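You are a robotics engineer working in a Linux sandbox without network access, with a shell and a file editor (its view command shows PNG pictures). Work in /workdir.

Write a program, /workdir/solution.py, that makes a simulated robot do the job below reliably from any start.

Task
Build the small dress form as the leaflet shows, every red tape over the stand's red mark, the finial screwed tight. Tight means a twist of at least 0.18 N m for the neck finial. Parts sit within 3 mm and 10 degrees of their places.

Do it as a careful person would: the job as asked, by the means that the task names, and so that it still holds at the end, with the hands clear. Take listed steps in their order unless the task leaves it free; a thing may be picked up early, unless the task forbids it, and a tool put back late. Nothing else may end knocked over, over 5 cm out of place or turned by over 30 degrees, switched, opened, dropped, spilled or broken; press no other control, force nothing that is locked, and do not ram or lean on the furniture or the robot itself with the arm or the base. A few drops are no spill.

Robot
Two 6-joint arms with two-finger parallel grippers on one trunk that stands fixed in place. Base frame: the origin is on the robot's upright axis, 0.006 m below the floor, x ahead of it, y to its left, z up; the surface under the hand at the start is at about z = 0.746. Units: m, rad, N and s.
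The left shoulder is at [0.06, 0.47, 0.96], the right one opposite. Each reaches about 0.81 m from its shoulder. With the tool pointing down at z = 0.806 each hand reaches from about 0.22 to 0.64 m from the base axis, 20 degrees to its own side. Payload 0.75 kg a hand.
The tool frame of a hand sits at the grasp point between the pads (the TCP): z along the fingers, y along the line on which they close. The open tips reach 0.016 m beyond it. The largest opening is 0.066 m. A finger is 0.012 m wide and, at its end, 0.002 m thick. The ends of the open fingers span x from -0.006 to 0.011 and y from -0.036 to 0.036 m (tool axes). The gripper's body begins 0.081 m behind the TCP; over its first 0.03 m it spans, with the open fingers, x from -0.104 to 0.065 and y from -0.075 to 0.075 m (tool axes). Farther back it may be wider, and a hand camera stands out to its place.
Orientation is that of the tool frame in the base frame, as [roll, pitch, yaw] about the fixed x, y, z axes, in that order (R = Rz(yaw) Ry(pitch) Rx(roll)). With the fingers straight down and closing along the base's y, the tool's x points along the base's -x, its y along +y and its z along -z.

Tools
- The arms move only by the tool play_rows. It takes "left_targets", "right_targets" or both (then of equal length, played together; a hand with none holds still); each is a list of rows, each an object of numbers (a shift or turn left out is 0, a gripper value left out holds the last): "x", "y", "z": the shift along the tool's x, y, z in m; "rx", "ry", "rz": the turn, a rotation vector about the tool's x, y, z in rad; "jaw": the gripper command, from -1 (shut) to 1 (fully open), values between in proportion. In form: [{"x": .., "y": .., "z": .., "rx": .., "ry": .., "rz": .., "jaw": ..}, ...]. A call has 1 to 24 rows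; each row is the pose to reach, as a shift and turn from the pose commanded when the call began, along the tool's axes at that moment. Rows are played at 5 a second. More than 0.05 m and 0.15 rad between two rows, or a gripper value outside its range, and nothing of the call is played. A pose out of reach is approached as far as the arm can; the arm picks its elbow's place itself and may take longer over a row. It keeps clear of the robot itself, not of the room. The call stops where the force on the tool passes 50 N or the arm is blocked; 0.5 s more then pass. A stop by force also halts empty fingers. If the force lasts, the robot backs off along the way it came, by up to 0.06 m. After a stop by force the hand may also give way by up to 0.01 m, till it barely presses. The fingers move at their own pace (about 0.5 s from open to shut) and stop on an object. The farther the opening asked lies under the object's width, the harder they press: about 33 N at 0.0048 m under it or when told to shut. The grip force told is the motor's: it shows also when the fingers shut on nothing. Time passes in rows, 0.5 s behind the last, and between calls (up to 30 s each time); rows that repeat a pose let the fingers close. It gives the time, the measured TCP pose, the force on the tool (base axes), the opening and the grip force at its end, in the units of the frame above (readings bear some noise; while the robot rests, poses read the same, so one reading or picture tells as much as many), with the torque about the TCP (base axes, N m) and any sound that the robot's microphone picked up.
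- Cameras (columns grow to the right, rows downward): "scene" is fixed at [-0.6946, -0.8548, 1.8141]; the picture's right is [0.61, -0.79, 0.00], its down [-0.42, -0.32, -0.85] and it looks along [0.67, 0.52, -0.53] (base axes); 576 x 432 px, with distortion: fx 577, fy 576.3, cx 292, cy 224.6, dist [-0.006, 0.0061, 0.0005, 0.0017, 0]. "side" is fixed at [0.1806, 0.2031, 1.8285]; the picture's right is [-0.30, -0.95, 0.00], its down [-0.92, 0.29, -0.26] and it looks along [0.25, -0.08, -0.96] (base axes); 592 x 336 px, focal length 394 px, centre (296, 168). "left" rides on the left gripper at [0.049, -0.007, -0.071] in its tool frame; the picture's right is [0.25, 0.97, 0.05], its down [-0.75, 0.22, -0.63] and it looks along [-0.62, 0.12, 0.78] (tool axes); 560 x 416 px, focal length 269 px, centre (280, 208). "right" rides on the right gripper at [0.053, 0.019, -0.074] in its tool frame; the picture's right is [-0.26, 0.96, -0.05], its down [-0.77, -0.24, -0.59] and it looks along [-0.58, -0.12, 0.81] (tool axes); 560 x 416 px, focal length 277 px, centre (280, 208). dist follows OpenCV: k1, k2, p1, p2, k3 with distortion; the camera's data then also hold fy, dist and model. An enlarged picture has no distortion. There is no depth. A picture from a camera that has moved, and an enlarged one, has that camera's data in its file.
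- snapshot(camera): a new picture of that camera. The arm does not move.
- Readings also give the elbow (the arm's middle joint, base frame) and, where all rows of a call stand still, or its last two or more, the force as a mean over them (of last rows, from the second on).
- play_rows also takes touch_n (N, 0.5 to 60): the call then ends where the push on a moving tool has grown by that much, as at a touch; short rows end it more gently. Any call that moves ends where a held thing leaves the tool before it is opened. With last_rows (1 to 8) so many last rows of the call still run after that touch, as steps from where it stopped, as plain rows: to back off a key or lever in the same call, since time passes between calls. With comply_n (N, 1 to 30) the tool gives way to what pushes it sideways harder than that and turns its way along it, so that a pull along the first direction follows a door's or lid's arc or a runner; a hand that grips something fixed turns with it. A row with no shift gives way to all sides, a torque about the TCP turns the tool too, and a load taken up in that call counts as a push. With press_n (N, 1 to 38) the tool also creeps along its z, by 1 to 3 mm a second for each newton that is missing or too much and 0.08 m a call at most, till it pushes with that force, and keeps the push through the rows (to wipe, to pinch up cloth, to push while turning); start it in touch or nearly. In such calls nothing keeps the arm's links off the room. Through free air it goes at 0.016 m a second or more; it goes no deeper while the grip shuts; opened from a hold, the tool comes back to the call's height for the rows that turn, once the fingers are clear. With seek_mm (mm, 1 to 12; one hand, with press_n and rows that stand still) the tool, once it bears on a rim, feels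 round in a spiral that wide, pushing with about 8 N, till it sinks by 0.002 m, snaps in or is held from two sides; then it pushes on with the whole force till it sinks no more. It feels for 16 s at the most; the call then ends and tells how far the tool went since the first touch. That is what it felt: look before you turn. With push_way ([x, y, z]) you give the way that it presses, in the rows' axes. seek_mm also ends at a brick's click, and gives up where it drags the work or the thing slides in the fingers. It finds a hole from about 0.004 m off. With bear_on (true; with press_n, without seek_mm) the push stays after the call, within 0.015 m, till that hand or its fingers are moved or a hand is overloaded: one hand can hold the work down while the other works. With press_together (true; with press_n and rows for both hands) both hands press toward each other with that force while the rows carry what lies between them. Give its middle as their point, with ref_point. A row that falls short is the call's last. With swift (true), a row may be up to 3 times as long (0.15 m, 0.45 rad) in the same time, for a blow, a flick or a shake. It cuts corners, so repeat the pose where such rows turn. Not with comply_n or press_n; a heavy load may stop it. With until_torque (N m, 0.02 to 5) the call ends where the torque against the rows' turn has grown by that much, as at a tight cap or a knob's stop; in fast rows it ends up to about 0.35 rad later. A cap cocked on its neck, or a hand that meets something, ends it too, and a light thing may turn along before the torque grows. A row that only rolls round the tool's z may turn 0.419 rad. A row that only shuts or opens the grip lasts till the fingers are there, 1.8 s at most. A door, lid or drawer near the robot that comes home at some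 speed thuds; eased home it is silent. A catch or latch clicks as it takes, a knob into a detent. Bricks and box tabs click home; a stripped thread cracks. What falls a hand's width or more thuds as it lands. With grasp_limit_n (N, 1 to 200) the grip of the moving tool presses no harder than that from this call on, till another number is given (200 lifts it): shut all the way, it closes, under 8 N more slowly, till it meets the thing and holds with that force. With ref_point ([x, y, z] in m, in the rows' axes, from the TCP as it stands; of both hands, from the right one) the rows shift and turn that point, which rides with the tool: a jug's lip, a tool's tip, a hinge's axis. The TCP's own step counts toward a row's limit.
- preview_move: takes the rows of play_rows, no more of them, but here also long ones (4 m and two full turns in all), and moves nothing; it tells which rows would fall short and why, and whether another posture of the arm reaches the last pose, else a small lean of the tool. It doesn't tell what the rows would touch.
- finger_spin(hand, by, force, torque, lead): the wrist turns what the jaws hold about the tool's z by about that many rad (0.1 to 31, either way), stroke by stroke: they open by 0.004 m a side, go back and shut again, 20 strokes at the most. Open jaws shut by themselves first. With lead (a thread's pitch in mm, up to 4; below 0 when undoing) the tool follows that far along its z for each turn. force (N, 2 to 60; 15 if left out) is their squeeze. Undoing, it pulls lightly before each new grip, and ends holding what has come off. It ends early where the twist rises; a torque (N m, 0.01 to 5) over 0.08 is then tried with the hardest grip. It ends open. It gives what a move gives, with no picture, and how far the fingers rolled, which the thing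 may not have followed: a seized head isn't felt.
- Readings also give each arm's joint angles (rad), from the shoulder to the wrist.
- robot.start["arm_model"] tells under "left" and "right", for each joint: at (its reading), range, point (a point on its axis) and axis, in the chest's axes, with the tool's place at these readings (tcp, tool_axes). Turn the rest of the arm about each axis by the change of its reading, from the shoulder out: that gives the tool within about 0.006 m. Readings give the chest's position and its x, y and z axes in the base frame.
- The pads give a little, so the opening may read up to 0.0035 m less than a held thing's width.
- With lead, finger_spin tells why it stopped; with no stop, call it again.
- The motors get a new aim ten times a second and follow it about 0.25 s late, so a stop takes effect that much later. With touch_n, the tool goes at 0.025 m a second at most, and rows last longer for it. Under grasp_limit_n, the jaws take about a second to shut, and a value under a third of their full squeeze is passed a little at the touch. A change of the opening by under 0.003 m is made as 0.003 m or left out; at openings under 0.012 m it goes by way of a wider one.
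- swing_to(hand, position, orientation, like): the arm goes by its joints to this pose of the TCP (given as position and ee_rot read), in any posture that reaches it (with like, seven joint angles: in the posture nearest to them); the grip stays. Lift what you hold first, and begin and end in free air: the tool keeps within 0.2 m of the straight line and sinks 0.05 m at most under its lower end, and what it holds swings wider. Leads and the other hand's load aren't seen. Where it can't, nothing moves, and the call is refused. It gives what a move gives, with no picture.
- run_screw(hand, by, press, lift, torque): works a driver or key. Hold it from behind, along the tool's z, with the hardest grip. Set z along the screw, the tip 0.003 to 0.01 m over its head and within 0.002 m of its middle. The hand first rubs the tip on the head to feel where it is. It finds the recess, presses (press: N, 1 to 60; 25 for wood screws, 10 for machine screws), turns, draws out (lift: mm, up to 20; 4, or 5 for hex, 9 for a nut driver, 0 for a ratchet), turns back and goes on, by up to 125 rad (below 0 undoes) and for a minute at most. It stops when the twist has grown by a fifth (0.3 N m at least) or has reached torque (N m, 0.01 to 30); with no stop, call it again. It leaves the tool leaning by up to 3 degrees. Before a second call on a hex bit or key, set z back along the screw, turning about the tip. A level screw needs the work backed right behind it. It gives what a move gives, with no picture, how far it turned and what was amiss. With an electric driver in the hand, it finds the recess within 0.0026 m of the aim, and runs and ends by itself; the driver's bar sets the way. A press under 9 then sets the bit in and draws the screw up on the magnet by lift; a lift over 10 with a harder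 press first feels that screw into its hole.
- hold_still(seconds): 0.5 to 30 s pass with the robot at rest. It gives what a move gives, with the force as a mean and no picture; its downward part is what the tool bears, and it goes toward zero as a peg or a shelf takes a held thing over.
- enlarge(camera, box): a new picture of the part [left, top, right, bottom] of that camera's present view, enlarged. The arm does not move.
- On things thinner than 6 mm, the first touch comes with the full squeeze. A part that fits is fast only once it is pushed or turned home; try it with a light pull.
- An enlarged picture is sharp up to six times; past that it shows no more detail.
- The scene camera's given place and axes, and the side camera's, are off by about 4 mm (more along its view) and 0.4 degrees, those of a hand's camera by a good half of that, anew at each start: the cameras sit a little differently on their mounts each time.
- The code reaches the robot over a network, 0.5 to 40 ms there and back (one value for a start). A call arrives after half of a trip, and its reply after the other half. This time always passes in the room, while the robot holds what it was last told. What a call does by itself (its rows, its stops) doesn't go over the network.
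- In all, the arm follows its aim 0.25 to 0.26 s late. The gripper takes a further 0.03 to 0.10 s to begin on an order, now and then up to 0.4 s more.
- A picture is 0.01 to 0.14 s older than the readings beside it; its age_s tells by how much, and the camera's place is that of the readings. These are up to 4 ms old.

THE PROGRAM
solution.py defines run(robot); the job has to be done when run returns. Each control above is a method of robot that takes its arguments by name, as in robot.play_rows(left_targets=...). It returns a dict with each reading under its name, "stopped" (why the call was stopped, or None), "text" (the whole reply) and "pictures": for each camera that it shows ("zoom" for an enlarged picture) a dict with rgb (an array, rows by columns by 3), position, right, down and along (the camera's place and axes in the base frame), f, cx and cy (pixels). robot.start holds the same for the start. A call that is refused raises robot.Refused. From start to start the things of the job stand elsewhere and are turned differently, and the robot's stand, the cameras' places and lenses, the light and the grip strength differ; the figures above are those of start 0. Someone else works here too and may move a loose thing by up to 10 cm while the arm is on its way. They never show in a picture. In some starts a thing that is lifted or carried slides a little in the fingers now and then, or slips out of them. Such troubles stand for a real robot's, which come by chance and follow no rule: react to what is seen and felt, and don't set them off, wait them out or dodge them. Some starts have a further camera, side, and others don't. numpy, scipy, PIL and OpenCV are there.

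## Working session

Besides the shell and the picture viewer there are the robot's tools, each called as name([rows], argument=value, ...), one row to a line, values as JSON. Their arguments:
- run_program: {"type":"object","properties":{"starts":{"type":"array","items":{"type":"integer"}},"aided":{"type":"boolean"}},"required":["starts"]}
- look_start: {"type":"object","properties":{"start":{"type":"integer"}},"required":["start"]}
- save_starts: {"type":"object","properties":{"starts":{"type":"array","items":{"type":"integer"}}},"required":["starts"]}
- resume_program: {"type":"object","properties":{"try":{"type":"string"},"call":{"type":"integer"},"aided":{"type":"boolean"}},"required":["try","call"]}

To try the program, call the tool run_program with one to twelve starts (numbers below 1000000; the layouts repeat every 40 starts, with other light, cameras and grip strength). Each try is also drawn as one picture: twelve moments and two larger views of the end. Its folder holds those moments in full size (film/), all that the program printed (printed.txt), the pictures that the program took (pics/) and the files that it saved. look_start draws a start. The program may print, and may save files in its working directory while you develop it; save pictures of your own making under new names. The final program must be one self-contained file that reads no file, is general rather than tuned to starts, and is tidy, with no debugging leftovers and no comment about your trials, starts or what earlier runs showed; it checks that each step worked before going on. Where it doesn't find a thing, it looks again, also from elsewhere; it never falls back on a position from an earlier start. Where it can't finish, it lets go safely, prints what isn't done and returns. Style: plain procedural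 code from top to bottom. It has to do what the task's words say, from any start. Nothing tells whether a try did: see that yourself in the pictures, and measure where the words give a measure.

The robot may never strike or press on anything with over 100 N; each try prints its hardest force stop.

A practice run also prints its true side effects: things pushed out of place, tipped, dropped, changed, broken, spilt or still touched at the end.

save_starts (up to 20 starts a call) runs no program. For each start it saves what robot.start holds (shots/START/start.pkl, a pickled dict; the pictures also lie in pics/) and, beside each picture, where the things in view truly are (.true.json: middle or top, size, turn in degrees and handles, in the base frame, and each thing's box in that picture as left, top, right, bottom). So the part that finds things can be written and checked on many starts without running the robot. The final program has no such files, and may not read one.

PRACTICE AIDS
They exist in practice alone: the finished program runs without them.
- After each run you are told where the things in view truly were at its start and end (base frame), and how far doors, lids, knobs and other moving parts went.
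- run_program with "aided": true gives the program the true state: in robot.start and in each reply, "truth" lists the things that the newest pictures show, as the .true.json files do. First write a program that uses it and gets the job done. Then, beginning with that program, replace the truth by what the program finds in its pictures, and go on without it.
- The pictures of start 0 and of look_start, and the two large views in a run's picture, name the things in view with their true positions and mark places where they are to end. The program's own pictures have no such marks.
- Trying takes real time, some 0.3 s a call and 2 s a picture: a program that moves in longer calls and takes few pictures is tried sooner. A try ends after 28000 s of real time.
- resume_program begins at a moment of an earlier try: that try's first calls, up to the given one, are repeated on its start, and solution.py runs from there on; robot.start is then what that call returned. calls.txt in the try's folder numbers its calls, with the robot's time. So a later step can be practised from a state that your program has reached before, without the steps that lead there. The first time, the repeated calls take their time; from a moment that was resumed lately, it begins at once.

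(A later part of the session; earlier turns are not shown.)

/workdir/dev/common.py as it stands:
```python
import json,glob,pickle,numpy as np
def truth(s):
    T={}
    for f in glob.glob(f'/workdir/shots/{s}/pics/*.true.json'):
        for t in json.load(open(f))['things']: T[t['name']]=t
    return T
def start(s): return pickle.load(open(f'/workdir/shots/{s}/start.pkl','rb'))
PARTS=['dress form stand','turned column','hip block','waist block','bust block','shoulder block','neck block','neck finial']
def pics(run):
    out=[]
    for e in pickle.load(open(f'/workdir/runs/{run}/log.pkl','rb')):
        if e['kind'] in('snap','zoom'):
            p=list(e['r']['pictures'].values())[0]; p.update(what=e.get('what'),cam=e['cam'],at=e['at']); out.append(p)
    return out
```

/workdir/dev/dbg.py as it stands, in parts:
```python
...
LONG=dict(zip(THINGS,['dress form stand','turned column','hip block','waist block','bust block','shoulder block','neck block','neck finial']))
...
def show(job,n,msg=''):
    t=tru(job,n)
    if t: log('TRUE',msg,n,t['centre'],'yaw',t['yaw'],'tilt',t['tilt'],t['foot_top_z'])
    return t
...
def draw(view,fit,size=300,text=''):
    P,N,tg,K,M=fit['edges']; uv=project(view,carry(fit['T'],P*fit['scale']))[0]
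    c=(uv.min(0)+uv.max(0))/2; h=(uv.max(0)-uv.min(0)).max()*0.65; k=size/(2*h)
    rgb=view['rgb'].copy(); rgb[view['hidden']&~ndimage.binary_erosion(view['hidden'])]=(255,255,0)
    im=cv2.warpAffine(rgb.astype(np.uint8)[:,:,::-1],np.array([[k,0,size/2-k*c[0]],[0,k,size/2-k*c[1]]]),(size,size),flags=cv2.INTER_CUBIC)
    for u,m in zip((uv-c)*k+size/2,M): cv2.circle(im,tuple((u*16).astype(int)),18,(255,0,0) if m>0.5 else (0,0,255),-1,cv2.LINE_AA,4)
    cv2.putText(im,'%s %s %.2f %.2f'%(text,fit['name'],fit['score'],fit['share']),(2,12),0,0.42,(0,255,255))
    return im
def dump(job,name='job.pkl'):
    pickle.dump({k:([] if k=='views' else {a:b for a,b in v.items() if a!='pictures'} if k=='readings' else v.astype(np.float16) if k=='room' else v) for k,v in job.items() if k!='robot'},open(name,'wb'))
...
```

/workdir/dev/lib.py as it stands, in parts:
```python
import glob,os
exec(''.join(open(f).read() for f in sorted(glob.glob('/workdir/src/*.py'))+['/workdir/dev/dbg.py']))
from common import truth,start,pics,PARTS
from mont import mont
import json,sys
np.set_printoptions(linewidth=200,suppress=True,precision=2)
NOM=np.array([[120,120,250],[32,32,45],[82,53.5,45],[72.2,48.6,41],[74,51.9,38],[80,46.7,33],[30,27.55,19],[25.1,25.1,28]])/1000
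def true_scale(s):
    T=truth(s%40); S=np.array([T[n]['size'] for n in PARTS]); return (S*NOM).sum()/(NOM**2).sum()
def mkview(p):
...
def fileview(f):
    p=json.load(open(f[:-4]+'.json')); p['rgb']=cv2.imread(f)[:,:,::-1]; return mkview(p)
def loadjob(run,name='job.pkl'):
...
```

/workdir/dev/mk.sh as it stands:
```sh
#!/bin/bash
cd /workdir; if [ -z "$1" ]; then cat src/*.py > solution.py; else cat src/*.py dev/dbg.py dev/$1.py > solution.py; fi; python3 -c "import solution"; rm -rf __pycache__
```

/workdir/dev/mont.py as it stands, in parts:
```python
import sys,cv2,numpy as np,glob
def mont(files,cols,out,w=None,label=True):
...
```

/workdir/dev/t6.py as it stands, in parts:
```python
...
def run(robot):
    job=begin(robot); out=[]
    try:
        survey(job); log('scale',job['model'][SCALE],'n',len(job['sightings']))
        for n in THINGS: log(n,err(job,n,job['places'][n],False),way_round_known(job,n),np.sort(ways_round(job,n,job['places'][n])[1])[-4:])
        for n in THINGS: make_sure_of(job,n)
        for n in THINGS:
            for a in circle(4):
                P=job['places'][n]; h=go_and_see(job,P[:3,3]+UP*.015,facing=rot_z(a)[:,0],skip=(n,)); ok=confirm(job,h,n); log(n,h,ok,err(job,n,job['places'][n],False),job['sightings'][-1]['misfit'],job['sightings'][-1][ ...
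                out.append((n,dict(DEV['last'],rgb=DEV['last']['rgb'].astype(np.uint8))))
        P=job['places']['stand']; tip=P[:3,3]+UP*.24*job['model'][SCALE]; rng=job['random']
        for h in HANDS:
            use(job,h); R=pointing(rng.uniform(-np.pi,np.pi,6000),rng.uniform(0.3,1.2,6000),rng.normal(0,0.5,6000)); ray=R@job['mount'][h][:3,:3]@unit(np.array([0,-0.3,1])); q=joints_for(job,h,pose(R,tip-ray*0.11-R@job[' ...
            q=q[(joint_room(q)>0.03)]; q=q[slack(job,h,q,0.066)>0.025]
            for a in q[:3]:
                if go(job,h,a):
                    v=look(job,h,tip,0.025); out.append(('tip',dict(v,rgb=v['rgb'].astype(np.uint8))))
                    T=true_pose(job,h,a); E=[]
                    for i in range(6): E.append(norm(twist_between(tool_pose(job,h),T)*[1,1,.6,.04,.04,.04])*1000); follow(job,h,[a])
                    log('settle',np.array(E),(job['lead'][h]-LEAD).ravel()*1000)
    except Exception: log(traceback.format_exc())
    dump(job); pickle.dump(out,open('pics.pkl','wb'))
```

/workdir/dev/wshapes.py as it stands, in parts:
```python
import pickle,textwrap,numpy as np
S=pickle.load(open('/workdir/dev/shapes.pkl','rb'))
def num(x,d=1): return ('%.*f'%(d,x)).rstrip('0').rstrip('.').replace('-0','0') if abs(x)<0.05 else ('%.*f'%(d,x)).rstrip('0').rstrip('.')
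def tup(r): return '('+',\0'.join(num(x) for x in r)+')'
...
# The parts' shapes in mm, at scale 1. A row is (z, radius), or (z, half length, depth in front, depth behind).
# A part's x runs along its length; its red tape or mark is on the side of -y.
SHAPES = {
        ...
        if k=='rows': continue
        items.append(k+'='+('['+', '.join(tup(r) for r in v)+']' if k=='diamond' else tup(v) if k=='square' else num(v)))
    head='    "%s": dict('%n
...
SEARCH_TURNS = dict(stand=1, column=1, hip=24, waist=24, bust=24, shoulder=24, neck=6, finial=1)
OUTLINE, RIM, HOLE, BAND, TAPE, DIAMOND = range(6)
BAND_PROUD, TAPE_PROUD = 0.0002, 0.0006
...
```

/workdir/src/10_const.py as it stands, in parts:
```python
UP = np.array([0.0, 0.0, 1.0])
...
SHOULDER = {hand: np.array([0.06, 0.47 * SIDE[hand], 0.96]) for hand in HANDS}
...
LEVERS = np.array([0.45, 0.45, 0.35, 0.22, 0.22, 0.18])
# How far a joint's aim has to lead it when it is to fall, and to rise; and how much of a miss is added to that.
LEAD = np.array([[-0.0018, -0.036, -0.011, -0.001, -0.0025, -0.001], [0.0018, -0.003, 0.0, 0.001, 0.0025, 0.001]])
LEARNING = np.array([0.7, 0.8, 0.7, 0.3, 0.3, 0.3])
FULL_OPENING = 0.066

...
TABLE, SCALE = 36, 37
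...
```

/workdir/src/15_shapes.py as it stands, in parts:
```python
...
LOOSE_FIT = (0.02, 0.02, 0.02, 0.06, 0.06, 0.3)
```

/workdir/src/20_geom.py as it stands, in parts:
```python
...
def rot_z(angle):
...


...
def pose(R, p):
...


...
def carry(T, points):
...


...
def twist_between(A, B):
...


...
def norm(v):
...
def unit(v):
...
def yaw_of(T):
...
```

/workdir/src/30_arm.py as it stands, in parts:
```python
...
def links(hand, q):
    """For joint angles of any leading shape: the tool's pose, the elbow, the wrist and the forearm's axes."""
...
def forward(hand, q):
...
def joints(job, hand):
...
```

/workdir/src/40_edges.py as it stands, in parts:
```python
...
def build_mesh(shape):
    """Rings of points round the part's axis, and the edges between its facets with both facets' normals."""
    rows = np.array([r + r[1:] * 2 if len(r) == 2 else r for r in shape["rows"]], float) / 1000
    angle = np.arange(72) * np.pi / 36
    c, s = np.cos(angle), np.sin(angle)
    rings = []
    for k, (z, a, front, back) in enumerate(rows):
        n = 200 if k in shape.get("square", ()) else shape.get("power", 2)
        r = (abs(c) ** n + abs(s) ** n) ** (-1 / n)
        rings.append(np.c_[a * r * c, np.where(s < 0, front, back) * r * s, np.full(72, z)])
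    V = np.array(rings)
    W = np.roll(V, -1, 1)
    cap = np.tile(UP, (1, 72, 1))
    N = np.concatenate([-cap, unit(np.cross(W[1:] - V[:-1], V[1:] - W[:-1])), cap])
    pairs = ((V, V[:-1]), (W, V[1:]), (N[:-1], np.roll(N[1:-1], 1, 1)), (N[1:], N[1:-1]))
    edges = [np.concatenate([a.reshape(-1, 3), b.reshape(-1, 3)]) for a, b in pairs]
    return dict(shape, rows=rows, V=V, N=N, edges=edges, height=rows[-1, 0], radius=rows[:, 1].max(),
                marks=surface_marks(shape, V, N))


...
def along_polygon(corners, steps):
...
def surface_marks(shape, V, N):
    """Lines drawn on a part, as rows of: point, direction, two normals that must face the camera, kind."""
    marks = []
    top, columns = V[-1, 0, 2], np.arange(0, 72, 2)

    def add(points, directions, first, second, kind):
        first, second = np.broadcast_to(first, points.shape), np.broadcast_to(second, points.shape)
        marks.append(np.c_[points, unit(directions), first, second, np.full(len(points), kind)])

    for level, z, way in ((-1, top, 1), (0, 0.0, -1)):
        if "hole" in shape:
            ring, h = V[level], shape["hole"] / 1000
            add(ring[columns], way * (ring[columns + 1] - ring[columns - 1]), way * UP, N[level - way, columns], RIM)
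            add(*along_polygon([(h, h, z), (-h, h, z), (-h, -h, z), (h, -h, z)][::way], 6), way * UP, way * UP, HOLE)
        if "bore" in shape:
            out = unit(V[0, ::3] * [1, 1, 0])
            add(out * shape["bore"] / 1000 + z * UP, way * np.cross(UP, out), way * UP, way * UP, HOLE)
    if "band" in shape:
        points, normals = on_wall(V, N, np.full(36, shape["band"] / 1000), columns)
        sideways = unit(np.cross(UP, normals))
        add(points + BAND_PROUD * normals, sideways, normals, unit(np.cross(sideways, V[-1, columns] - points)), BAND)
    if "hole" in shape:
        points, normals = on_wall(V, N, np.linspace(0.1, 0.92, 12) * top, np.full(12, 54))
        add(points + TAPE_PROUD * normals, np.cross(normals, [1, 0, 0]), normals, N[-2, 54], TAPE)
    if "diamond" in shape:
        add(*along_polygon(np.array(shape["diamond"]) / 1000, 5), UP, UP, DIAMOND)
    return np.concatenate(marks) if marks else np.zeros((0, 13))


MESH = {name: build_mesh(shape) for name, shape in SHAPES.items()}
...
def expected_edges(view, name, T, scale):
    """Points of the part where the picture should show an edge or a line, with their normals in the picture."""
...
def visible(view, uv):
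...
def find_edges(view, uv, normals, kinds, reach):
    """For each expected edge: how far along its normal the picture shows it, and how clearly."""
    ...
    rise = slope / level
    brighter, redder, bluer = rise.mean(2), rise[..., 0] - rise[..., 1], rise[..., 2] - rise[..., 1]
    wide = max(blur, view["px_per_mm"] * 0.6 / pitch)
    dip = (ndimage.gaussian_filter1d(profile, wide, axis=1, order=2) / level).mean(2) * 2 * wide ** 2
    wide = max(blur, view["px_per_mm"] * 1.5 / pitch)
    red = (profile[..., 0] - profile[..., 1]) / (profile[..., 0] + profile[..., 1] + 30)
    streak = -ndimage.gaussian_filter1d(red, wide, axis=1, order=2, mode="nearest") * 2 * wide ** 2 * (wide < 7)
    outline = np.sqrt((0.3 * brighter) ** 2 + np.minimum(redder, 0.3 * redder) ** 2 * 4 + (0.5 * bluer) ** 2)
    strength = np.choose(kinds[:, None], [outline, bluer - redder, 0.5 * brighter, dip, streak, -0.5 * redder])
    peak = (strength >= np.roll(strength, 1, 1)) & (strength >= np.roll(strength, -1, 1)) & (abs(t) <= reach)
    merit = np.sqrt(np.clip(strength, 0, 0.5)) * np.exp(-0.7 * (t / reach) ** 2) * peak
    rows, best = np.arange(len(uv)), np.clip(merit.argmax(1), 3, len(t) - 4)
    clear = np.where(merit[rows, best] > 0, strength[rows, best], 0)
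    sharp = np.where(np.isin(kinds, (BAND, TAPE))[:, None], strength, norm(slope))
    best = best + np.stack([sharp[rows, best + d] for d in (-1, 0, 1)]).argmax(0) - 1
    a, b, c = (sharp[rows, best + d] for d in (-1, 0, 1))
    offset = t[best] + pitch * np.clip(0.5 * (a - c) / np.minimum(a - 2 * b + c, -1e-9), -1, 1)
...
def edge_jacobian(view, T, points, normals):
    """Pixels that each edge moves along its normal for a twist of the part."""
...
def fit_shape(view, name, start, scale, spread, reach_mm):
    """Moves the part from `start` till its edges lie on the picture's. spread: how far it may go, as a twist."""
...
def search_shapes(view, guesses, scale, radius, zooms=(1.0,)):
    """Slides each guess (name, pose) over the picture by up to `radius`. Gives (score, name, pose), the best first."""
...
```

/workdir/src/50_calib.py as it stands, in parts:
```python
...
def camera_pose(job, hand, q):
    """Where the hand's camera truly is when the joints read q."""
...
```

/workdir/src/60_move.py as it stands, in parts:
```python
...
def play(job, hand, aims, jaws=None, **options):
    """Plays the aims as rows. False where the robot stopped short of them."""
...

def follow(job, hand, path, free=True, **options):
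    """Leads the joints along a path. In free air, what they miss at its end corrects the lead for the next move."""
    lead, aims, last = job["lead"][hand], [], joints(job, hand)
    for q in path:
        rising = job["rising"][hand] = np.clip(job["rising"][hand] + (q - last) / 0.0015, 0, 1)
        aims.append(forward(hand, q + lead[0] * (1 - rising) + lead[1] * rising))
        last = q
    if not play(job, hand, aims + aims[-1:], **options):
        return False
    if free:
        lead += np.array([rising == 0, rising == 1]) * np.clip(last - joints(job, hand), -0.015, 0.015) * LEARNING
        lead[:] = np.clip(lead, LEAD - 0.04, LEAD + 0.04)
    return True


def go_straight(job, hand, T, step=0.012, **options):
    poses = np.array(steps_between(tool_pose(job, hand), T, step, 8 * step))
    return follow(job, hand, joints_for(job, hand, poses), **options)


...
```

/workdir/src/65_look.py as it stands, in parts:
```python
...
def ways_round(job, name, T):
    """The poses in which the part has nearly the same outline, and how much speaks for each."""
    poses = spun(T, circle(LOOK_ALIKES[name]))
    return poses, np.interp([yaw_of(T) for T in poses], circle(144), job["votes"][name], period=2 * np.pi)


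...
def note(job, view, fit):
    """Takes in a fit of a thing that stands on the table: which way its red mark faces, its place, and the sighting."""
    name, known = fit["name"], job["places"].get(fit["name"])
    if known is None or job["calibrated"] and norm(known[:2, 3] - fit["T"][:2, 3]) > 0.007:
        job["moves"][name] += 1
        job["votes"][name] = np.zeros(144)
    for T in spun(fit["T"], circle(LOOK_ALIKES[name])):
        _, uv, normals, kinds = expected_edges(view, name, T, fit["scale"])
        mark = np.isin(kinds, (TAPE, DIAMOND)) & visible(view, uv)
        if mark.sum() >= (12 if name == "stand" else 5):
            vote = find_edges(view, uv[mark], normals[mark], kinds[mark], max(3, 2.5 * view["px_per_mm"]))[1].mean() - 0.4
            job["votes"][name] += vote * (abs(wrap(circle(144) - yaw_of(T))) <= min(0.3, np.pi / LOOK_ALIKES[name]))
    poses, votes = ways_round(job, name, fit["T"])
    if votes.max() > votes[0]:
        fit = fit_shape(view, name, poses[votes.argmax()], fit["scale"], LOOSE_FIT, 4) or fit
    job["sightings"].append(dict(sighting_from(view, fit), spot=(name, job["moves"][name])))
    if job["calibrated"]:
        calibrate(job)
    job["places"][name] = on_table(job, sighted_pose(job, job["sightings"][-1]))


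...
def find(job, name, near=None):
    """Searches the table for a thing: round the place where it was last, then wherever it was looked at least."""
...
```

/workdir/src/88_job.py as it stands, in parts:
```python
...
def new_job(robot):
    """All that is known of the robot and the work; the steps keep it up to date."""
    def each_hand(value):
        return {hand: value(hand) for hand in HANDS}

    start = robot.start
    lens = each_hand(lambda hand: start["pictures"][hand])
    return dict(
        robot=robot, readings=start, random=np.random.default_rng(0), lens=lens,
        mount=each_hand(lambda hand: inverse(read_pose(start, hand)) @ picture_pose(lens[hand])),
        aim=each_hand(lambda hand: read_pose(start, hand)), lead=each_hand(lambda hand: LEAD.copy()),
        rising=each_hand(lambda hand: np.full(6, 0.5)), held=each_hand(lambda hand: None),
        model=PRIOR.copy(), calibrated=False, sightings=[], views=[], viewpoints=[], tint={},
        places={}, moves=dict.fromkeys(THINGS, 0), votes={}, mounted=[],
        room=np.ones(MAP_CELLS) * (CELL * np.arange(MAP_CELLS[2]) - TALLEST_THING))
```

```bash
cd /workdir && python3 - <<'EOF'
p='/workdir/src/10_const.py'; s=open(p).read()
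a=s.index("# How far a joint's aim"); b=s.index("FULL_OPENING")
s=s[:a]+'''# A joint's aim has to lead it by SAG, and by FRICTION more in the way it is to move; the second rows count per m of reach.
SAG = np.array([[0, -0.002, -0.006, 0, 0, 0], [0, -0.059, 0, 0, 0, 0]])
FRICTION = np.array([[0.0015, 0.008, 0.0045, 0.0008, 0.0025, 0.0015], [0, 0.027, 0, 0, 0, 0]])
'''+s[b:]
open(p,'w').write(s)
p='/workdir/src/60_move.py'; s=open(p).read()
a=s.index("def follow"); b=s.index("def go_straight")
s=s[:a]+'''def follow(job, hand, path, free=True, **options):
    """Leads the joints along a path. In free air, what they miss at its end trims the next move."""
    aims, last = [], joints(job, hand)
    for q in path:
        T, elbow, wrist, _ = links(hand, q)
        reach = ((T[:3, 3] + elbow + wrist) / 3 - SHOULDER[hand])[:2] @ unit((wrist - SHOULDER[hand])[:2])
        way = job["way"][hand] = np.clip(job["way"][hand] + (q - last) / 0.0015, -1, 1)
        aims.append(forward(hand, q + job["trim"][hand] + np.array([1, reach]) @ (SAG + FRICTION * way)))
        last = q
    if not play(job, hand, aims + aims[-1:], **options):
        return False
    if free:
        job["trim"][hand] = np.clip(0.9 * job["trim"][hand] + 0.6 * (last - joints(job, hand)), -0.03, 0.03)
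    return True


'''+s[b:]
open(p,'w').write(s)
p='/workdir/src/88_job.py'; s=open(p).read()
s=s.replace("lead=each_hand(lambda hand: LEAD.copy())","trim=each_hand(lambda hand: np.zeros(6))").replace("rising=each_hand(lambda hand: np.full(6, 0.5))","way=each_hand(lambda hand: np.zeros(6))")
open(p,'w').write(s)
p='/workdir/src/65_look.py'; s=open(p).read()
s=s.replace('max(3, 2.5 * view["px_per_mm"])','max(3, 4 * view["px_per_mm"])').replace("np.interp([yaw_of(T) for T in poses]","np.interp(yaw_of(poses)")
open(p,'w').write(s)
p='/workdir/dev/t6.py'; s=open(p).read()
s=s.replace("(job['lead'][h]-LEAD).ravel()*1000","job['trim'][h]*1000").replace("                out.append((n,","                if not ok: find(job,n,P[:3,3]); continue\n                out.append((n,")
open(p,'w').write(s)
EOF
dev/mk.sh t6; cd dev; cat > st.py <<'EOF'
from lib import *
job=loadjob('015_start5'); ims=[]; k=job['model'][SCALE]
for n,v in pickle.load(open('../runs/015_start5/pics.pkl','rb')):
    v['rgb']=v['rgb'].astype(np.float32)
    if n=='stand':
        T=pose(rot_z(np.radians(3)),job['places']['stand'][:3,3]); f=fit_shape(v,n,T,k,LOOSE_FIT,3); ims.append(draw(v,f,560)[72:488])
    if n=='tip': ims.append(np.ascontiguousarray(v['rgb'].astype(np.uint8)[:,:,::-1]))
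mont(ims[:9],3,'m.png')
EOF
python3 st.py
```

```text
(no output)
```

View /workdir/dev/m.png

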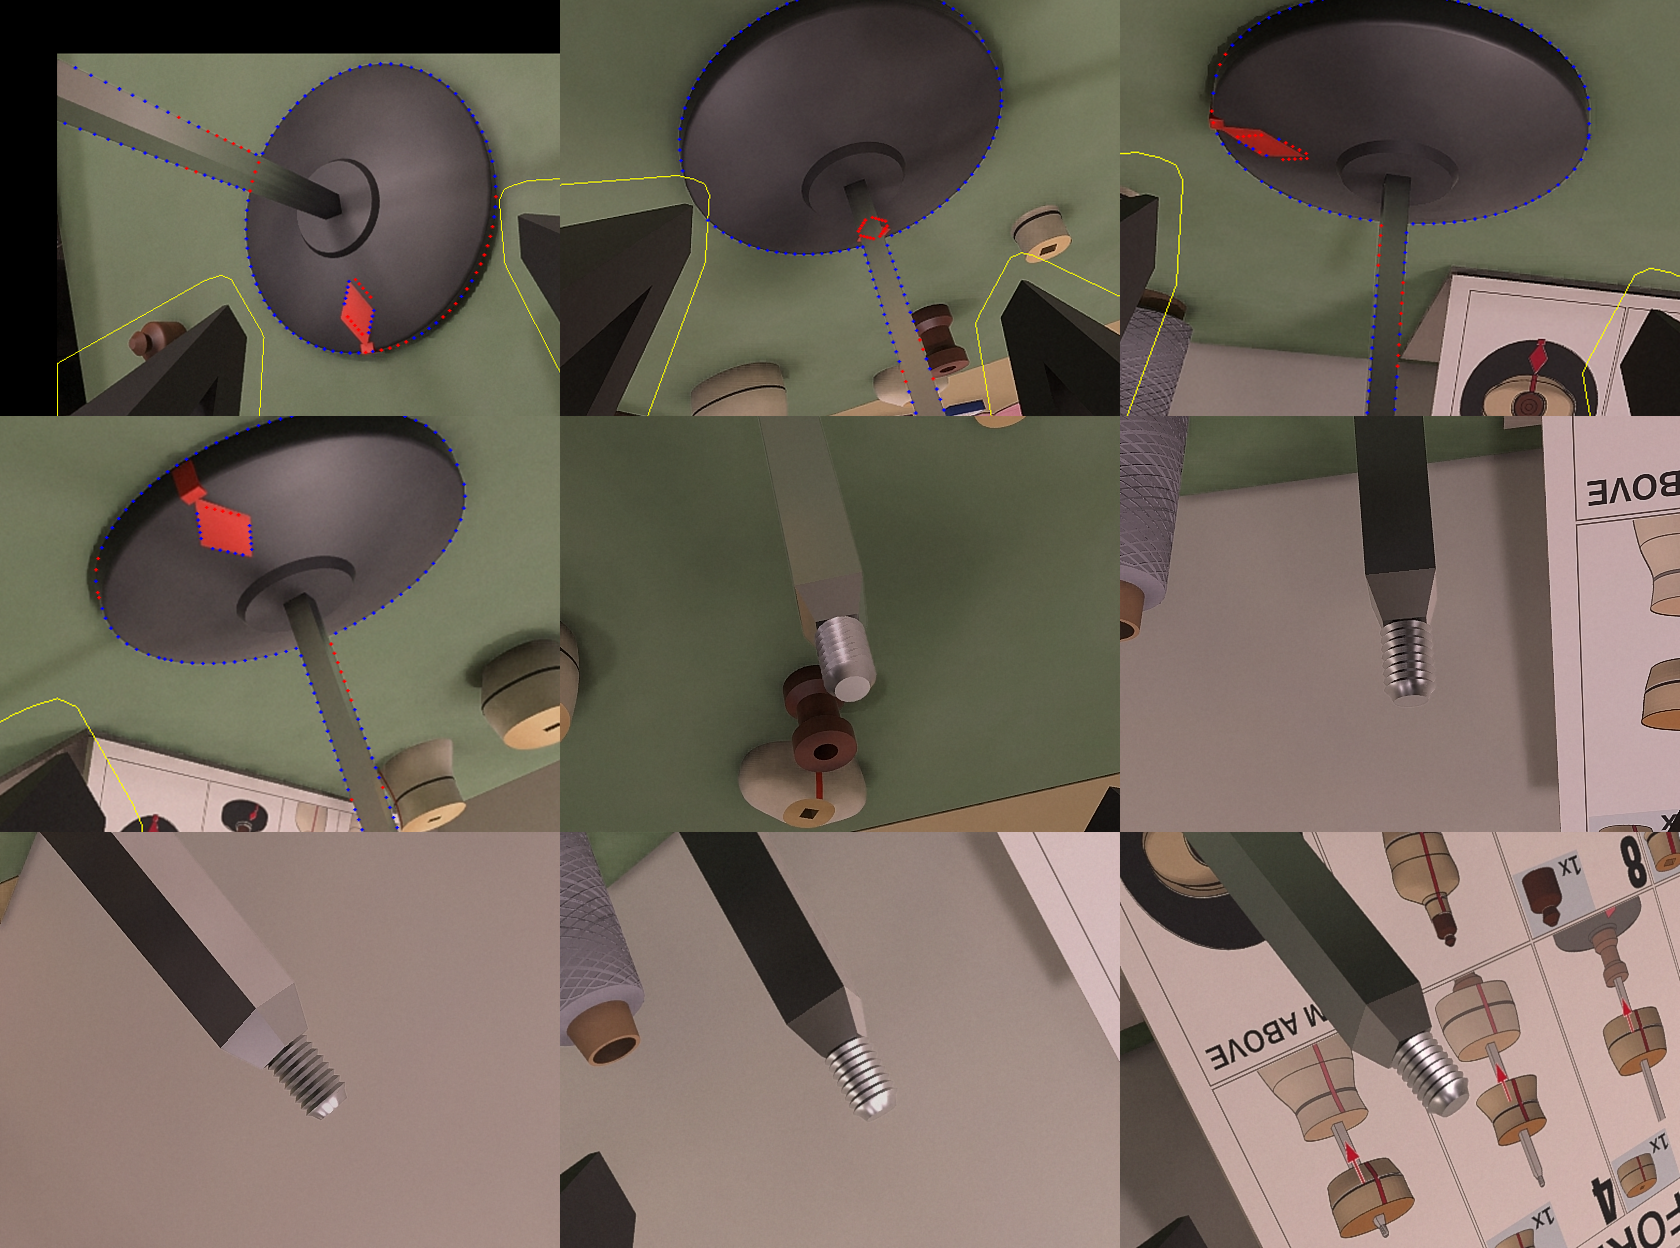

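run_program(starts=[10,21,26], aided=true)

```text
start 10: the program ran to its end; ended at 634 s after 351 calls; force stops 0; side effects: none; picture: runs/018_start10/film.png
truly, at the start (base frame, m): dress form stand middle [0.334, 0.181, 0.865], turned 43.0 degrees; turned column middle [0.192, 0.107, 0.764], turned 21.0 degrees; hip block middle [0.611, -0.144, 0.764], turned -127.0 degrees; waist block middle [0.363, 0.071, 0.762], turned -9.0 degrees; bust block middle [0.525, -0.039, 0.761], turned -160.0 degrees; shoulder block middle [0.288, 0.37, 0.758], turned 71.0 degrees; neck block middle [0.535, 0.154, 0.751], turned -146.0 degrees; neck finial middle [0.207, 0.221, 0.756], turned -58.0 degrees; floss box middle [0.598, -0.434, 0.752], turned 10.0 degrees; dress form leaflet middle [0.464, 0.469, 0.877], turned -56.0 degrees
truly, at the end (base frame, m): dress form stand middle [0.334, 0.181, 0.865], turned 43.0 degrees; turned column middle [0.192, 0.107, 0.764], turned 21.0 degrees; hip block middle [0.611, -0.144, 0.764], turned -127.0 degrees; waist block middle [0.363, 0.071, 0.762], turned -9.0 degrees; bust block middle [0.525, -0.039, 0.761], turned -160.0 degrees; shoulder block middle [0.288, 0.37, 0.758], turned 71.0 degrees; neck block middle [0.535, 0.154, 0.751], turned -146.0 degrees; neck finial middle [0.207, 0.221, 0.756], turned -58.0 degrees; dress form leaflet middle [0.464, 0.469, 0.877], turned -56.0 degrees; black thread cone middle [0.687, 0.029, 0.799], turned 154.0 degrees
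truly, parts that move: pink mailer left inner wall turns from 90 (shut) to 0 (open) degrees: 0 at the start, 0 to 0 on the way, 0 at the end; pink mailer left wall top turns from 90 (shut) to 0 (open) degrees: 0 at the start, 0 to 0 on the way, 0 at the end; pink mailer left outer wall turns from 90 (shut) to 0 (open) degrees: -0 at the start, -0 to -0 on the way, -0 at the end; pink mailer left lid wing turns from 90 (shut) to 0 (open) degrees: 0 at the start, 0 to 0 on the way, 0 at the end

start 21: the program ran to its end; ended at 566 s after 318 calls; force stops 0; side effects: none; picture: runs/018_start21/film.png
truly, at the start (base frame, m): dress form stand middle [0.492, 0.055, 0.877], turned -91.0 degrees; turned column middle [0.293, -0.246, 0.769], turned -27.0 degrees; hip block middle [0.507, -0.303, 0.769], turned 31.0 degrees; waist block middle [0.425, -0.052, 0.767], turned -102.0 degrees; bust block middle [0.398, 0.196, 0.766], turned 169.0 degrees; shoulder block middle [0.452, 0.31, 0.763], turned 69.0 degrees; neck block middle [0.584, -0.124, 0.756], turned 161.0 degrees; neck finial middle [0.515, 0.32, 0.76], turned -124.0 degrees; black thread cone middle [0.494, -0.482, 0.808], turned 55.0 degrees; grey thread cone middle [0.697, -0.249, 0.808], turned -100.0 degrees; floss box middle [0.294, -0.502, 0.754], turned -177.0 degrees; needle box middle [0.384, -0.536, 0.753], turned 58.0 degrees
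truly, at the end (base frame, m): dress form stand middle [0.492, 0.055, 0.877], turned -91.0 degrees; turned column middle [0.293, -0.246, 0.769], turned -27.0 degrees; hip block middle [0.507, -0.303, 0.769], turned 31.0 degrees; waist block middle [0.425, -0.052, 0.767], turned -102.0 degrees; bust block middle [0.398, 0.196, 0.766], turned 169.0 degrees; shoulder block middle [0.452, 0.31, 0.763], turned 69.0 degrees; neck block middle [0.584, -0.124, 0.756], turned 161.0 degrees; neck finial middle [0.515, 0.32, 0.76], turned -124.0 degrees; dress form leaflet middle [0.713, 0.246, 0.88], turned -95.0 degrees; grey thread cone middle [0.697, -0.249, 0.808], turned -100.0 degrees
truly, parts that move: pink mailer left inner wall turns from 90 (shut) to 0 (open) degrees: 0 at the start, 0 to 0 on the way, 0 at the end; pink mailer left wall top turns from 90 (shut) to 0 (open) degrees: 0 at the start, 0 to 0 on the way, 0 at the end; pink mailer left outer wall turns from 90 (shut) to 0 (open) degrees: -0 at the start, -0 to -0 on the way, -0 at the end; pink mailer left front ear turns from 90 (shut) to 0 (open) degrees: -0 at the start, -0 to -0 on the way, -0 at the end; pink mailer left back ear turns from 90 (shut) to 0 (open) degrees: 0 at the start, 0 to 0 on the way, 0 at the end; pink mailer left lid wing turns from 90 (shut) to 0 (open) degrees: 0 at the start, 0 to 0 on the way, 0 at the end

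start 26: the program ran to its end; ended at 611 s after 395 calls; force stops 0; side effects: none; picture: runs/018_start26/film.png
truly, at the start (base frame, m): dress form stand middle [0.332, 0.025, 0.86], turned -91.0 degrees; turned column middle [0.248, 0.247, 0.763], turned 34.0 degrees; hip block middle [0.394, -0.298, 0.763], turned -131.0 degrees; waist block middle [0.372, 0.147, 0.761], turned -13.0 degrees; bust block middle [0.548, 0.018, 0.76], turned -7.0 degrees; shoulder block middle [0.33, 0.284, 0.758], turned -83.0 degrees; neck block middle [0.479, 0.032, 0.751], turned -51.0 degrees; neck finial middle [0.536, -0.069, 0.755], turned 94.0 degrees; dress form leaflet middle [0.602, 0.32, 0.872], turned -88.0 degrees; grey thread cone middle [0.531, -0.447, 0.805], turned 102.0 degrees; needle box middle [0.377, -0.524, 0.759], turned 18.0 degrees; floss box middle [0.258, -0.524, 0.751], turned -60.0 degrees
truly, at the end (base frame, m): dress form stand middle [0.332, 0.025, 0.86], turned -91.0 degrees; turned column middle [0.248, 0.247, 0.763], turned 34.0 degrees; hip block middle [0.394, -0.298, 0.763], turned -131.0 degrees; waist block middle [0.372, 0.147, 0.761], turned -13.0 degrees; bust block middle [0.548, 0.018, 0.76], turned -7.0 degrees; shoulder block middle [0.33, 0.284, 0.758], turned -83.0 degrees; neck block middle [0.479, 0.032, 0.751], turned -51.0 degrees; neck finial middle [0.536, -0.069, 0.755], turned 94.0 degrees; dress form leaflet middle [0.602, 0.32, 0.872], turned -88.0 degrees
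truly, parts that move: pink mailer left inner wall turns from 90 (shut) to 0 (open) degrees: 0 at the start, 0 to 0 on the way, 0 at the end; pink mailer left wall top turns from 90 (shut) to 0 (open) degrees: 0 at the start, 0 to 0 on the way, 0 at the end; pink mailer left back ear turns from 90 (shut) to 0 (open) degrees: 0 at the start, 0 to 0 on the way, 0 at the end; pink mailer left lid wing turns from 90 (shut) to 0 (open) degrees: 0 at the start, 0 to 0 on the way, 0 at the end; pink mailer left outer wall turns from 90 (shut) to 0 (open) degrees: -0 at the start, -0 to -0 on the way, -0 at the end; pink mailer left front ear turns from 90 (shut) to 0 (open) degrees: -0 at the start, -0 to -0 on the way, -0 at the end
```

```bash
cd /workdir && grep -h 'settle\|Error\|> find\|scale' runs/018_start*/log.txt | cut -c1-120; grep -h 'False' runs/018_start*/log.txt | cut -c1-100
python3 - <<'EOF'
import pickle
S=pickle.load(open('/workdir/dev/shapes.pkl','rb'))
S['stand']=dict(rows=[(0,60),(7,60),(9,57),(15,20),(19,17.5),(19.1,4),(232,4),(238.9,2.8),(239,2.8),(248,2.8),(250,1.8)],square=(5,6,7),samples=260,diamond=(56,28,8,15))
S['tip']=dict(rows=[(0,4),(12,4),(18.9,2.8),(19,2.8),(28,2.8),(30,1.8)],square=(0,1,2))
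pickle.dump(S,open('/workdir/dev/shapes.pkl','wb'))
p='/workdir/dev/wshapes.py'; s=open(p).read()
s=s.replace("'['+', '.join(tup(r) for r in v)+']' if k=='diamond' else tup(v) if k=='square'","tup(v) if k in('square','diamond')").replace("OUTLINE, RIM, HOLE, BAND, TAPE, DIAMOND = range(6)","OUTLINE, CREASE, RIM, HOLE, BAND, TAPE, DIAMOND = range(7)")
s=s.replace("is on the side of -y.","is on the side of -y. The tip is the upper end of the stand's rod.")
open(p,'w').write(s)
p='/workdir/src/40_edges.py'; s=open(p).read()
s=s.replace('''        add(*along_polygon(np.array(shape["diamond"]) / 1000, 5), UP, UP, DIAMOND)
''','''        far, near, half, z = np.array(shape["diamond"]) / 1000
        add(*along_polygon([(0, -far, z), (half, -(far + near) / 2, z), (0, -near, z), (-half, -(far + near) / 2, z)], 6), UP, UP, DIAMOND)
    elif "square" in shape:
        for corner in (9, 27, 45, 63):
            add(np.linspace(V[0, corner], V[1, corner], 16), np.tile(UP, (16, 1)), N[1, corner - 5], N[1, corner + 4], CREASE)
            add(V[1, np.arange(corner - 16, corner, 2)], np.tile(V[1, corner] - V[1, corner - 18], (8, 1)), *N[1:3, corner - 9], CREASE)
''')
s=s.replace("N = np.concatenate([-cap, unit","N = np.concatenate([-cap * (0 not in shape.get(\"square\", ())), unit")
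s=s.replace("[outline, bluer - redder,","[outline, 0.5 * abs(brighter), bluer - redder,")
open(p,'w').write(s)
EOF
python3 dev/wshapes.py
cat > dev/fitshape.py <<'EOF'
from lib import *
SH=pickle.load(open('shapes.pkl','rb'))
RUNS=['015_start5','018_start10','018_start21','018_start26']
D=[(int(r.split('start')[1]),loadjob(r),pickle.load(open(f'../runs/{r}/pics.pkl','rb'))) for r in RUNS]
def slots(name,sh):
    if name=='stand': return [('rows',1,0),('rows',2,0),('rows',2,1)]+[('diamond',i) for i in range(4)]
    if name=='tip': return [('rows',(0,1),1),('rows',1,0),('rows',(2,3),0),('rows',2,1),('rows',(3,4),1),('rows',4,0),('rows',5,1)]
    K=len(sh['rows']); L=[('rows',k,j) for k in range(K) for j in range(len(sh['rows'][0])) if j or 'hole' not in sh and 0<k<K-1]
    return L+[(k,) for k in('band','bore') if k in sh]
def moved(sh,S,d):
    o={k:np.array(v,float) if k in('rows','diamond') else v for k,v in sh.items()}
    for s,x in zip(S,d):
        if len(s)==1: o[s[0]]+=x
        else: o[s[0]][s[1:]]+=x
    o['rows']=[tuple(r) for r in o['rows']]
    return o
ims=[]
for name in sys.argv[1:]:
    sh=SH[name]; MESH[name]=build_mesh(sh); obs=[]; S=slots(name,sh); n=len(S); SP=[.004,.004,.001 if name!='tip' else .003,.006,.006,.008]
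    for s,job,P in D:
        base='stand' if name=='tip' else name; t=truth(s)[LONG[base]]; k=true_scale(s)
        for nn,v in P:
            if nn!=name: continue
            v=dict(v,rgb=v['rgb'].astype(np.float32),T=camera_pose(job,v['hand'],v['q'])); T0=pose(rot_z(np.radians(t['yaw'])),np.r_[job['places'][base][:2,3],job['model'][TABLE]+0.22*k*(name=='tip')])
            T=search_shapes(v,[(name,T0)],k,0.007)[0][2]; f=fit_shape(v,name,T,k,SP,3)
            if f: obs.append([v,T0,k,f,SP])
    if name not in('tip',):
      for r in sorted(glob.glob('../runs/009*')):
        s=int(r.split('start')[1]); t=truth(s)[LONG[name]]; k=true_scale(s)
        for p in pics(r.split('/')[-1]):
            if p['cam'] in('scene','side') and p['what']==LONG[name]:
                v=mkview(p); T0=pose(rot_z(np.radians(t['yaw'])),t['centre'][:2]+[t['foot_top_z'][0]]); T=search_shapes(v,[(name,T0)],k,0.025)[0][2]; sp=[.006,.006,.006,.006,.006,.008]
                f=fit_shape(v,name,T,k,sp,3)
                if f: obs.append([v,T,k,f,sp])
    for it,reach in enumerate([3,3,2.5,2,2,1.5,1.5,1,1,.7,.7,.7]):
        H=np.zeros((n,n)); g=np.zeros(n); med=np.median([o[3]['score'] for o in obs])
        M0=build_mesh(sh); MESH[name]=M0; Ms=[build_mesh(moved(sh,S,0.02*np.eye(n)[i])) for i in range(n)]
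        A,B=M0['edges'][:2]
        for o in obs:
            v,T0,k,f,sp=o; f=fit_shape(v,name,pose(T0[:3,:3],np.r_[f['T'][:2,3],(T0 if name!='tip' else f['T'])[2,3]]),k,sp,2.5)
            if f is None: continue
            o[3]=f
            if f['score']<0.7*med: continue
            T=f['T']; P,uv,N,K=expected_edges(v,name,T,k); off,cl=find_edges(v,uv,N,K,max(2.5,reach*v['px_per_mm']*(.4 if name=='tip' else 1))); cl=cl*visible(v,uv)
            J=edge_jacobian(v,T,carry(T,P*k),N); dP=np.zeros((len(P),n,3)); ol=K==0
            d=B-A; tt=np.clip(((P[ol,None]-A)*d).sum(2)/np.maximum((d*d).sum(1),1e-16),0,1); e=norm(A+tt[...,None]*d-P[ol,None]).argmin(1); tt=tt[np.arange(len(e)),e][:,None]
            m=norm(M0['marks'][None,:,:3]-P[~ol,None]).argmin(1) if (~ol).any() else []
            for i,M in enumerate(Ms):
                dP[ol,i]=(M['edges'][0][e]*(1-tt)+M['edges'][1][e]*tt-P[ol])/0.02
                if len(m): dP[~ol,i]=(M['marks'][m,:3]-P[~ol])/0.02
            Js=np.einsum('pk,pik->pi',J[:,:3]@T[:3,:3]*k,dP); w=cl/(1+(off/max(.6,reach*min(v['px_per_mm'],4)/2))**2)**2/0.5**2
            Hp=J.T@(J*w[:,None])+np.diag(1/np.array(sp)**2); C=Js.T@(J*w[:,None])
            H+=Js.T@(Js*w[:,None])-C@np.linalg.solve(Hp,C.T); g+=Js.T@(w*off)-C@np.linalg.solve(Hp,J.T@(w*off))
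        if 'hole' in sh:
            z=[r[0] for r in sh['rows']]; x0=np.array([sh['rows'][s[1]][s[2]] if len(s)==3 else 0 for s in S])
            for k in range(1,len(z)-1):
                for c in range(3):
                    L=np.zeros(n); a,b=1/(z[k]-z[k-1]),1/(z[k+1]-z[k]); L[[3*k-3+c,3*k+c,3*k+3+c]]=np.array([a,-a-b,b])/0.08
                    H+=np.outer(L,L); g-=L*(L@x0)
        sh=moved(sh,S,np.linalg.solve(H+np.eye(n)*2,g))
    SH[name]=sh; print(name,np.sort([o[3]['score'] for o in obs])[::2]); print(np.array(sh['rows']).round(1).tolist(),{k:np.round(v,2) for k,v in sh.items() if k in('band','bore','diamond')})
    if name=='tip': print(np.array([twist_between(o[1],o[3]['T'])[:3]*1000 for o in obs]).T.round(1))
    obs=sorted([o for o in obs if 'q' in o[0]],key=lambda o:o[3]['score']); ims+=[draw(o[0],o[3],280) for o in obs[:12:2]]
pickle.dump(SH,open('shapes.pkl','wb')); mont(ims,6,'m.png')
EOF
cd dev; python3 - <<'EOF'
import pickle
S=pickle.load(open('shapes.pkl','rb')); r=S['hip']['rows']; r[0]=(0,37.5,23,23); pickle.dump(S,open('shapes.pkl','wb'))
EOF
time python3 fitshape.py stand tip hip finial
```

```text
 scale 0.9887 n 33
 > find column call 168 t 201 cpu 22
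 > find finial call 283 t 524 cpu 28
 settle [2.49 1.85 0.85 0.31 0.53 0.63] [ 0.85  1.65 -2.03  1.44 -2.06  2.55]
 settle [1.41 0.67 1.2  0.88 1.41 0.56] [-1.83 -0.02 -2.08  5.97  0.12 -1.7 ]
 settle [1.43 0.36 0.3  1.74 1.05 1.22] [ 1.03  2.11 -2.51 -2.71  0.68  0.88]
 settle [2.88 0.48 1.01 1.63 0.67 0.82] [ -1.19   6.65 -11.39   2.83   3.32   4.39]
 settle [2.13 0.66 0.56 0.56 1.19 2.39] [-0.59  0.9  -3.48  2.36 -1.16 -3.81]
 settle [2.5  2.2  1.25 1.8  1.44 0.79] [ 0.63  1.14  0.86 -1.88 -0.76  1.78]
 scale 1.0469 n 43
 settle [1.04 0.56 0.86 0.85 0.39 0.89] [-0.45  0.95 -0.09  6.83 -1.55 -2.72]
 settle [1.46 0.92 1.03 0.84 1.41 0.64] [ 0.08  0.35 -0.14 -3.21  1.41  3.94]
 settle [1.42 0.67 0.66 0.25 0.61 0.54] [ 0.25  1.27 -1.64  2.4   4.45  0.65]
 settle [0.76 1.03 1.71 0.67 1.6  1.34] [ 0.42 -0.9  -0.43  2.69  0.4  -3.06]
 settle [2.57 1.2  0.35 0.32 1.37 0.89] [-0.95  1.7  -4.6   2.42  3.52  2.98]
 settle [2.01 1.24 0.55 1.31 0.79 0.8 ] [ -0.08   2.68  -6.38   9.78   0.24 -10.92]
 scale 0.9403 n 35
 > find hip call 236 t 222 cpu 35
 settle [1.01 0.68 0.89 0.45 0.25 0.21] [-0.99  0.6  -0.15 -0.49  1.7  -1.04]
 settle [1.02 1.22 0.35 0.22 0.23 0.23] [ 0.45 -3.33  2.31  0.09 -3.11  2.04]
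 settle [1.29 0.52 0.44 0.64 0.72 0.37] [ 1.18  1.27 -1.1  -6.63  3.7   0.99]
 settle [3.26 1.03 0.6  0.63 0.85 1.2 ] [-0.52 -0.24 -0.25 -2.93 -0.12  1.62]
 settle [1.62 0.85 1.12 1.52 0.63 0.34] [ 0.66 -0.51  0.57 -2.5   3.12 -2.06]
 settle [1.59 0.58 0.51 0.81 1.27 1.49] [ 1.28 -2.73  0.64 -5.62  1.83  1.05]
 column left False [-0.7  3.5 -1.2 -0.   0. ] 1.5898 0.8882
 finial left False [-2.8  2.5 -0.5  0.   0. ] 1.7372 0.9423
 waist [-3.4 -1.   1.9  0.   0. ] False [0. 0.]
 hip right False [-2.6 -4.7 -0.6 -0.9  0. ] 0.9911 0.9782
stand [0.36 0.71 0.74 0.78 0.79 0.8  0.81 0.82 0.83 0.84 0.85 0.86 0.89 0.95]
[[0.0, 60.0], [7.1, 60.0], [8.1, 59.4], [15.0, 20.0], [19.0, 17.5], [19.1, 4.0], [232.0, 4.0], [238.9, 2.8], [239.0, 2.8], [248.0, 2.8], [250.0, 1.8]] {'diamond': array([57.35, 29.75,  7.82, 14.96])}
tip [0.27 0.36 0.5  0.51 0.57 0.6  0.69 0.71 0.73 0.74 0.77 0.78]
[[0.0, 4.0], [14.1, 4.0], [20.5, 2.1], [20.6, 2.9], [28.6, 2.9], [30.0, 2.0]] {}
[[ -0.7  -2.2  -2.2  11.7  -0.6  -0.6  -1.1  -0.7  -1.1  -0.8  -0.3  -0.9   0.3  -0.3   0.7   0.5   0.8   0.5  -0.6   0.6   8.5  -1.1  -1.2  -1.7]
 [  0.4  -0.1   0.9  -2.   -0.3  -0.7  -0.1   0.4  -0.3  -1.1  -0.3  -1.1   1.5   0.3   1.5   0.1  -0.7  -0.6  -0.5   0.3   3.4   0.4   0.5   0.4]
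 [  0.9  -0.7  -1.5 -11.9   2.3   2.6   2.1   1.2   0.6   2.1   1.9   2.    2.5   2.   -2.    2.3   1.6   1.8   2.1   1.6 -10.9   1.1  -2.4   1.1]]
hip [0.19 0.22 0.6  0.72 0.74 0.76 0.79 0.81 0.83 0.86 0.88 0.89 0.9  0.92]
[[0.0, 40.0, 24.0, 21.2], [7.5, 40.8, 24.4, 23.7], [15.0, 41.0, 24.4, 27.5], [22.5, 40.9, 24.5, 29.4], [30.0, 39.9, 24.3, 28.2], [37.5, 38.1, 23.8, 26.9], [45.0, 36.1, 23.3, 25.3]] {'band': np.float64(19.88)}
finial [0.16 0.92 0.94 0.94 0.95 0.96 0.97 0.98 0.98 0.98 0.98 0.99 0.99 0.99]
[[0.0, 12.4], [15.0, 12.4], [16.0, 11.9], [19.0, 4.8], [23.9, 7.0], [28.0, 3.0]] {}
real	0m39.290s
user	0m38.847s
sys	0m0.548s
```

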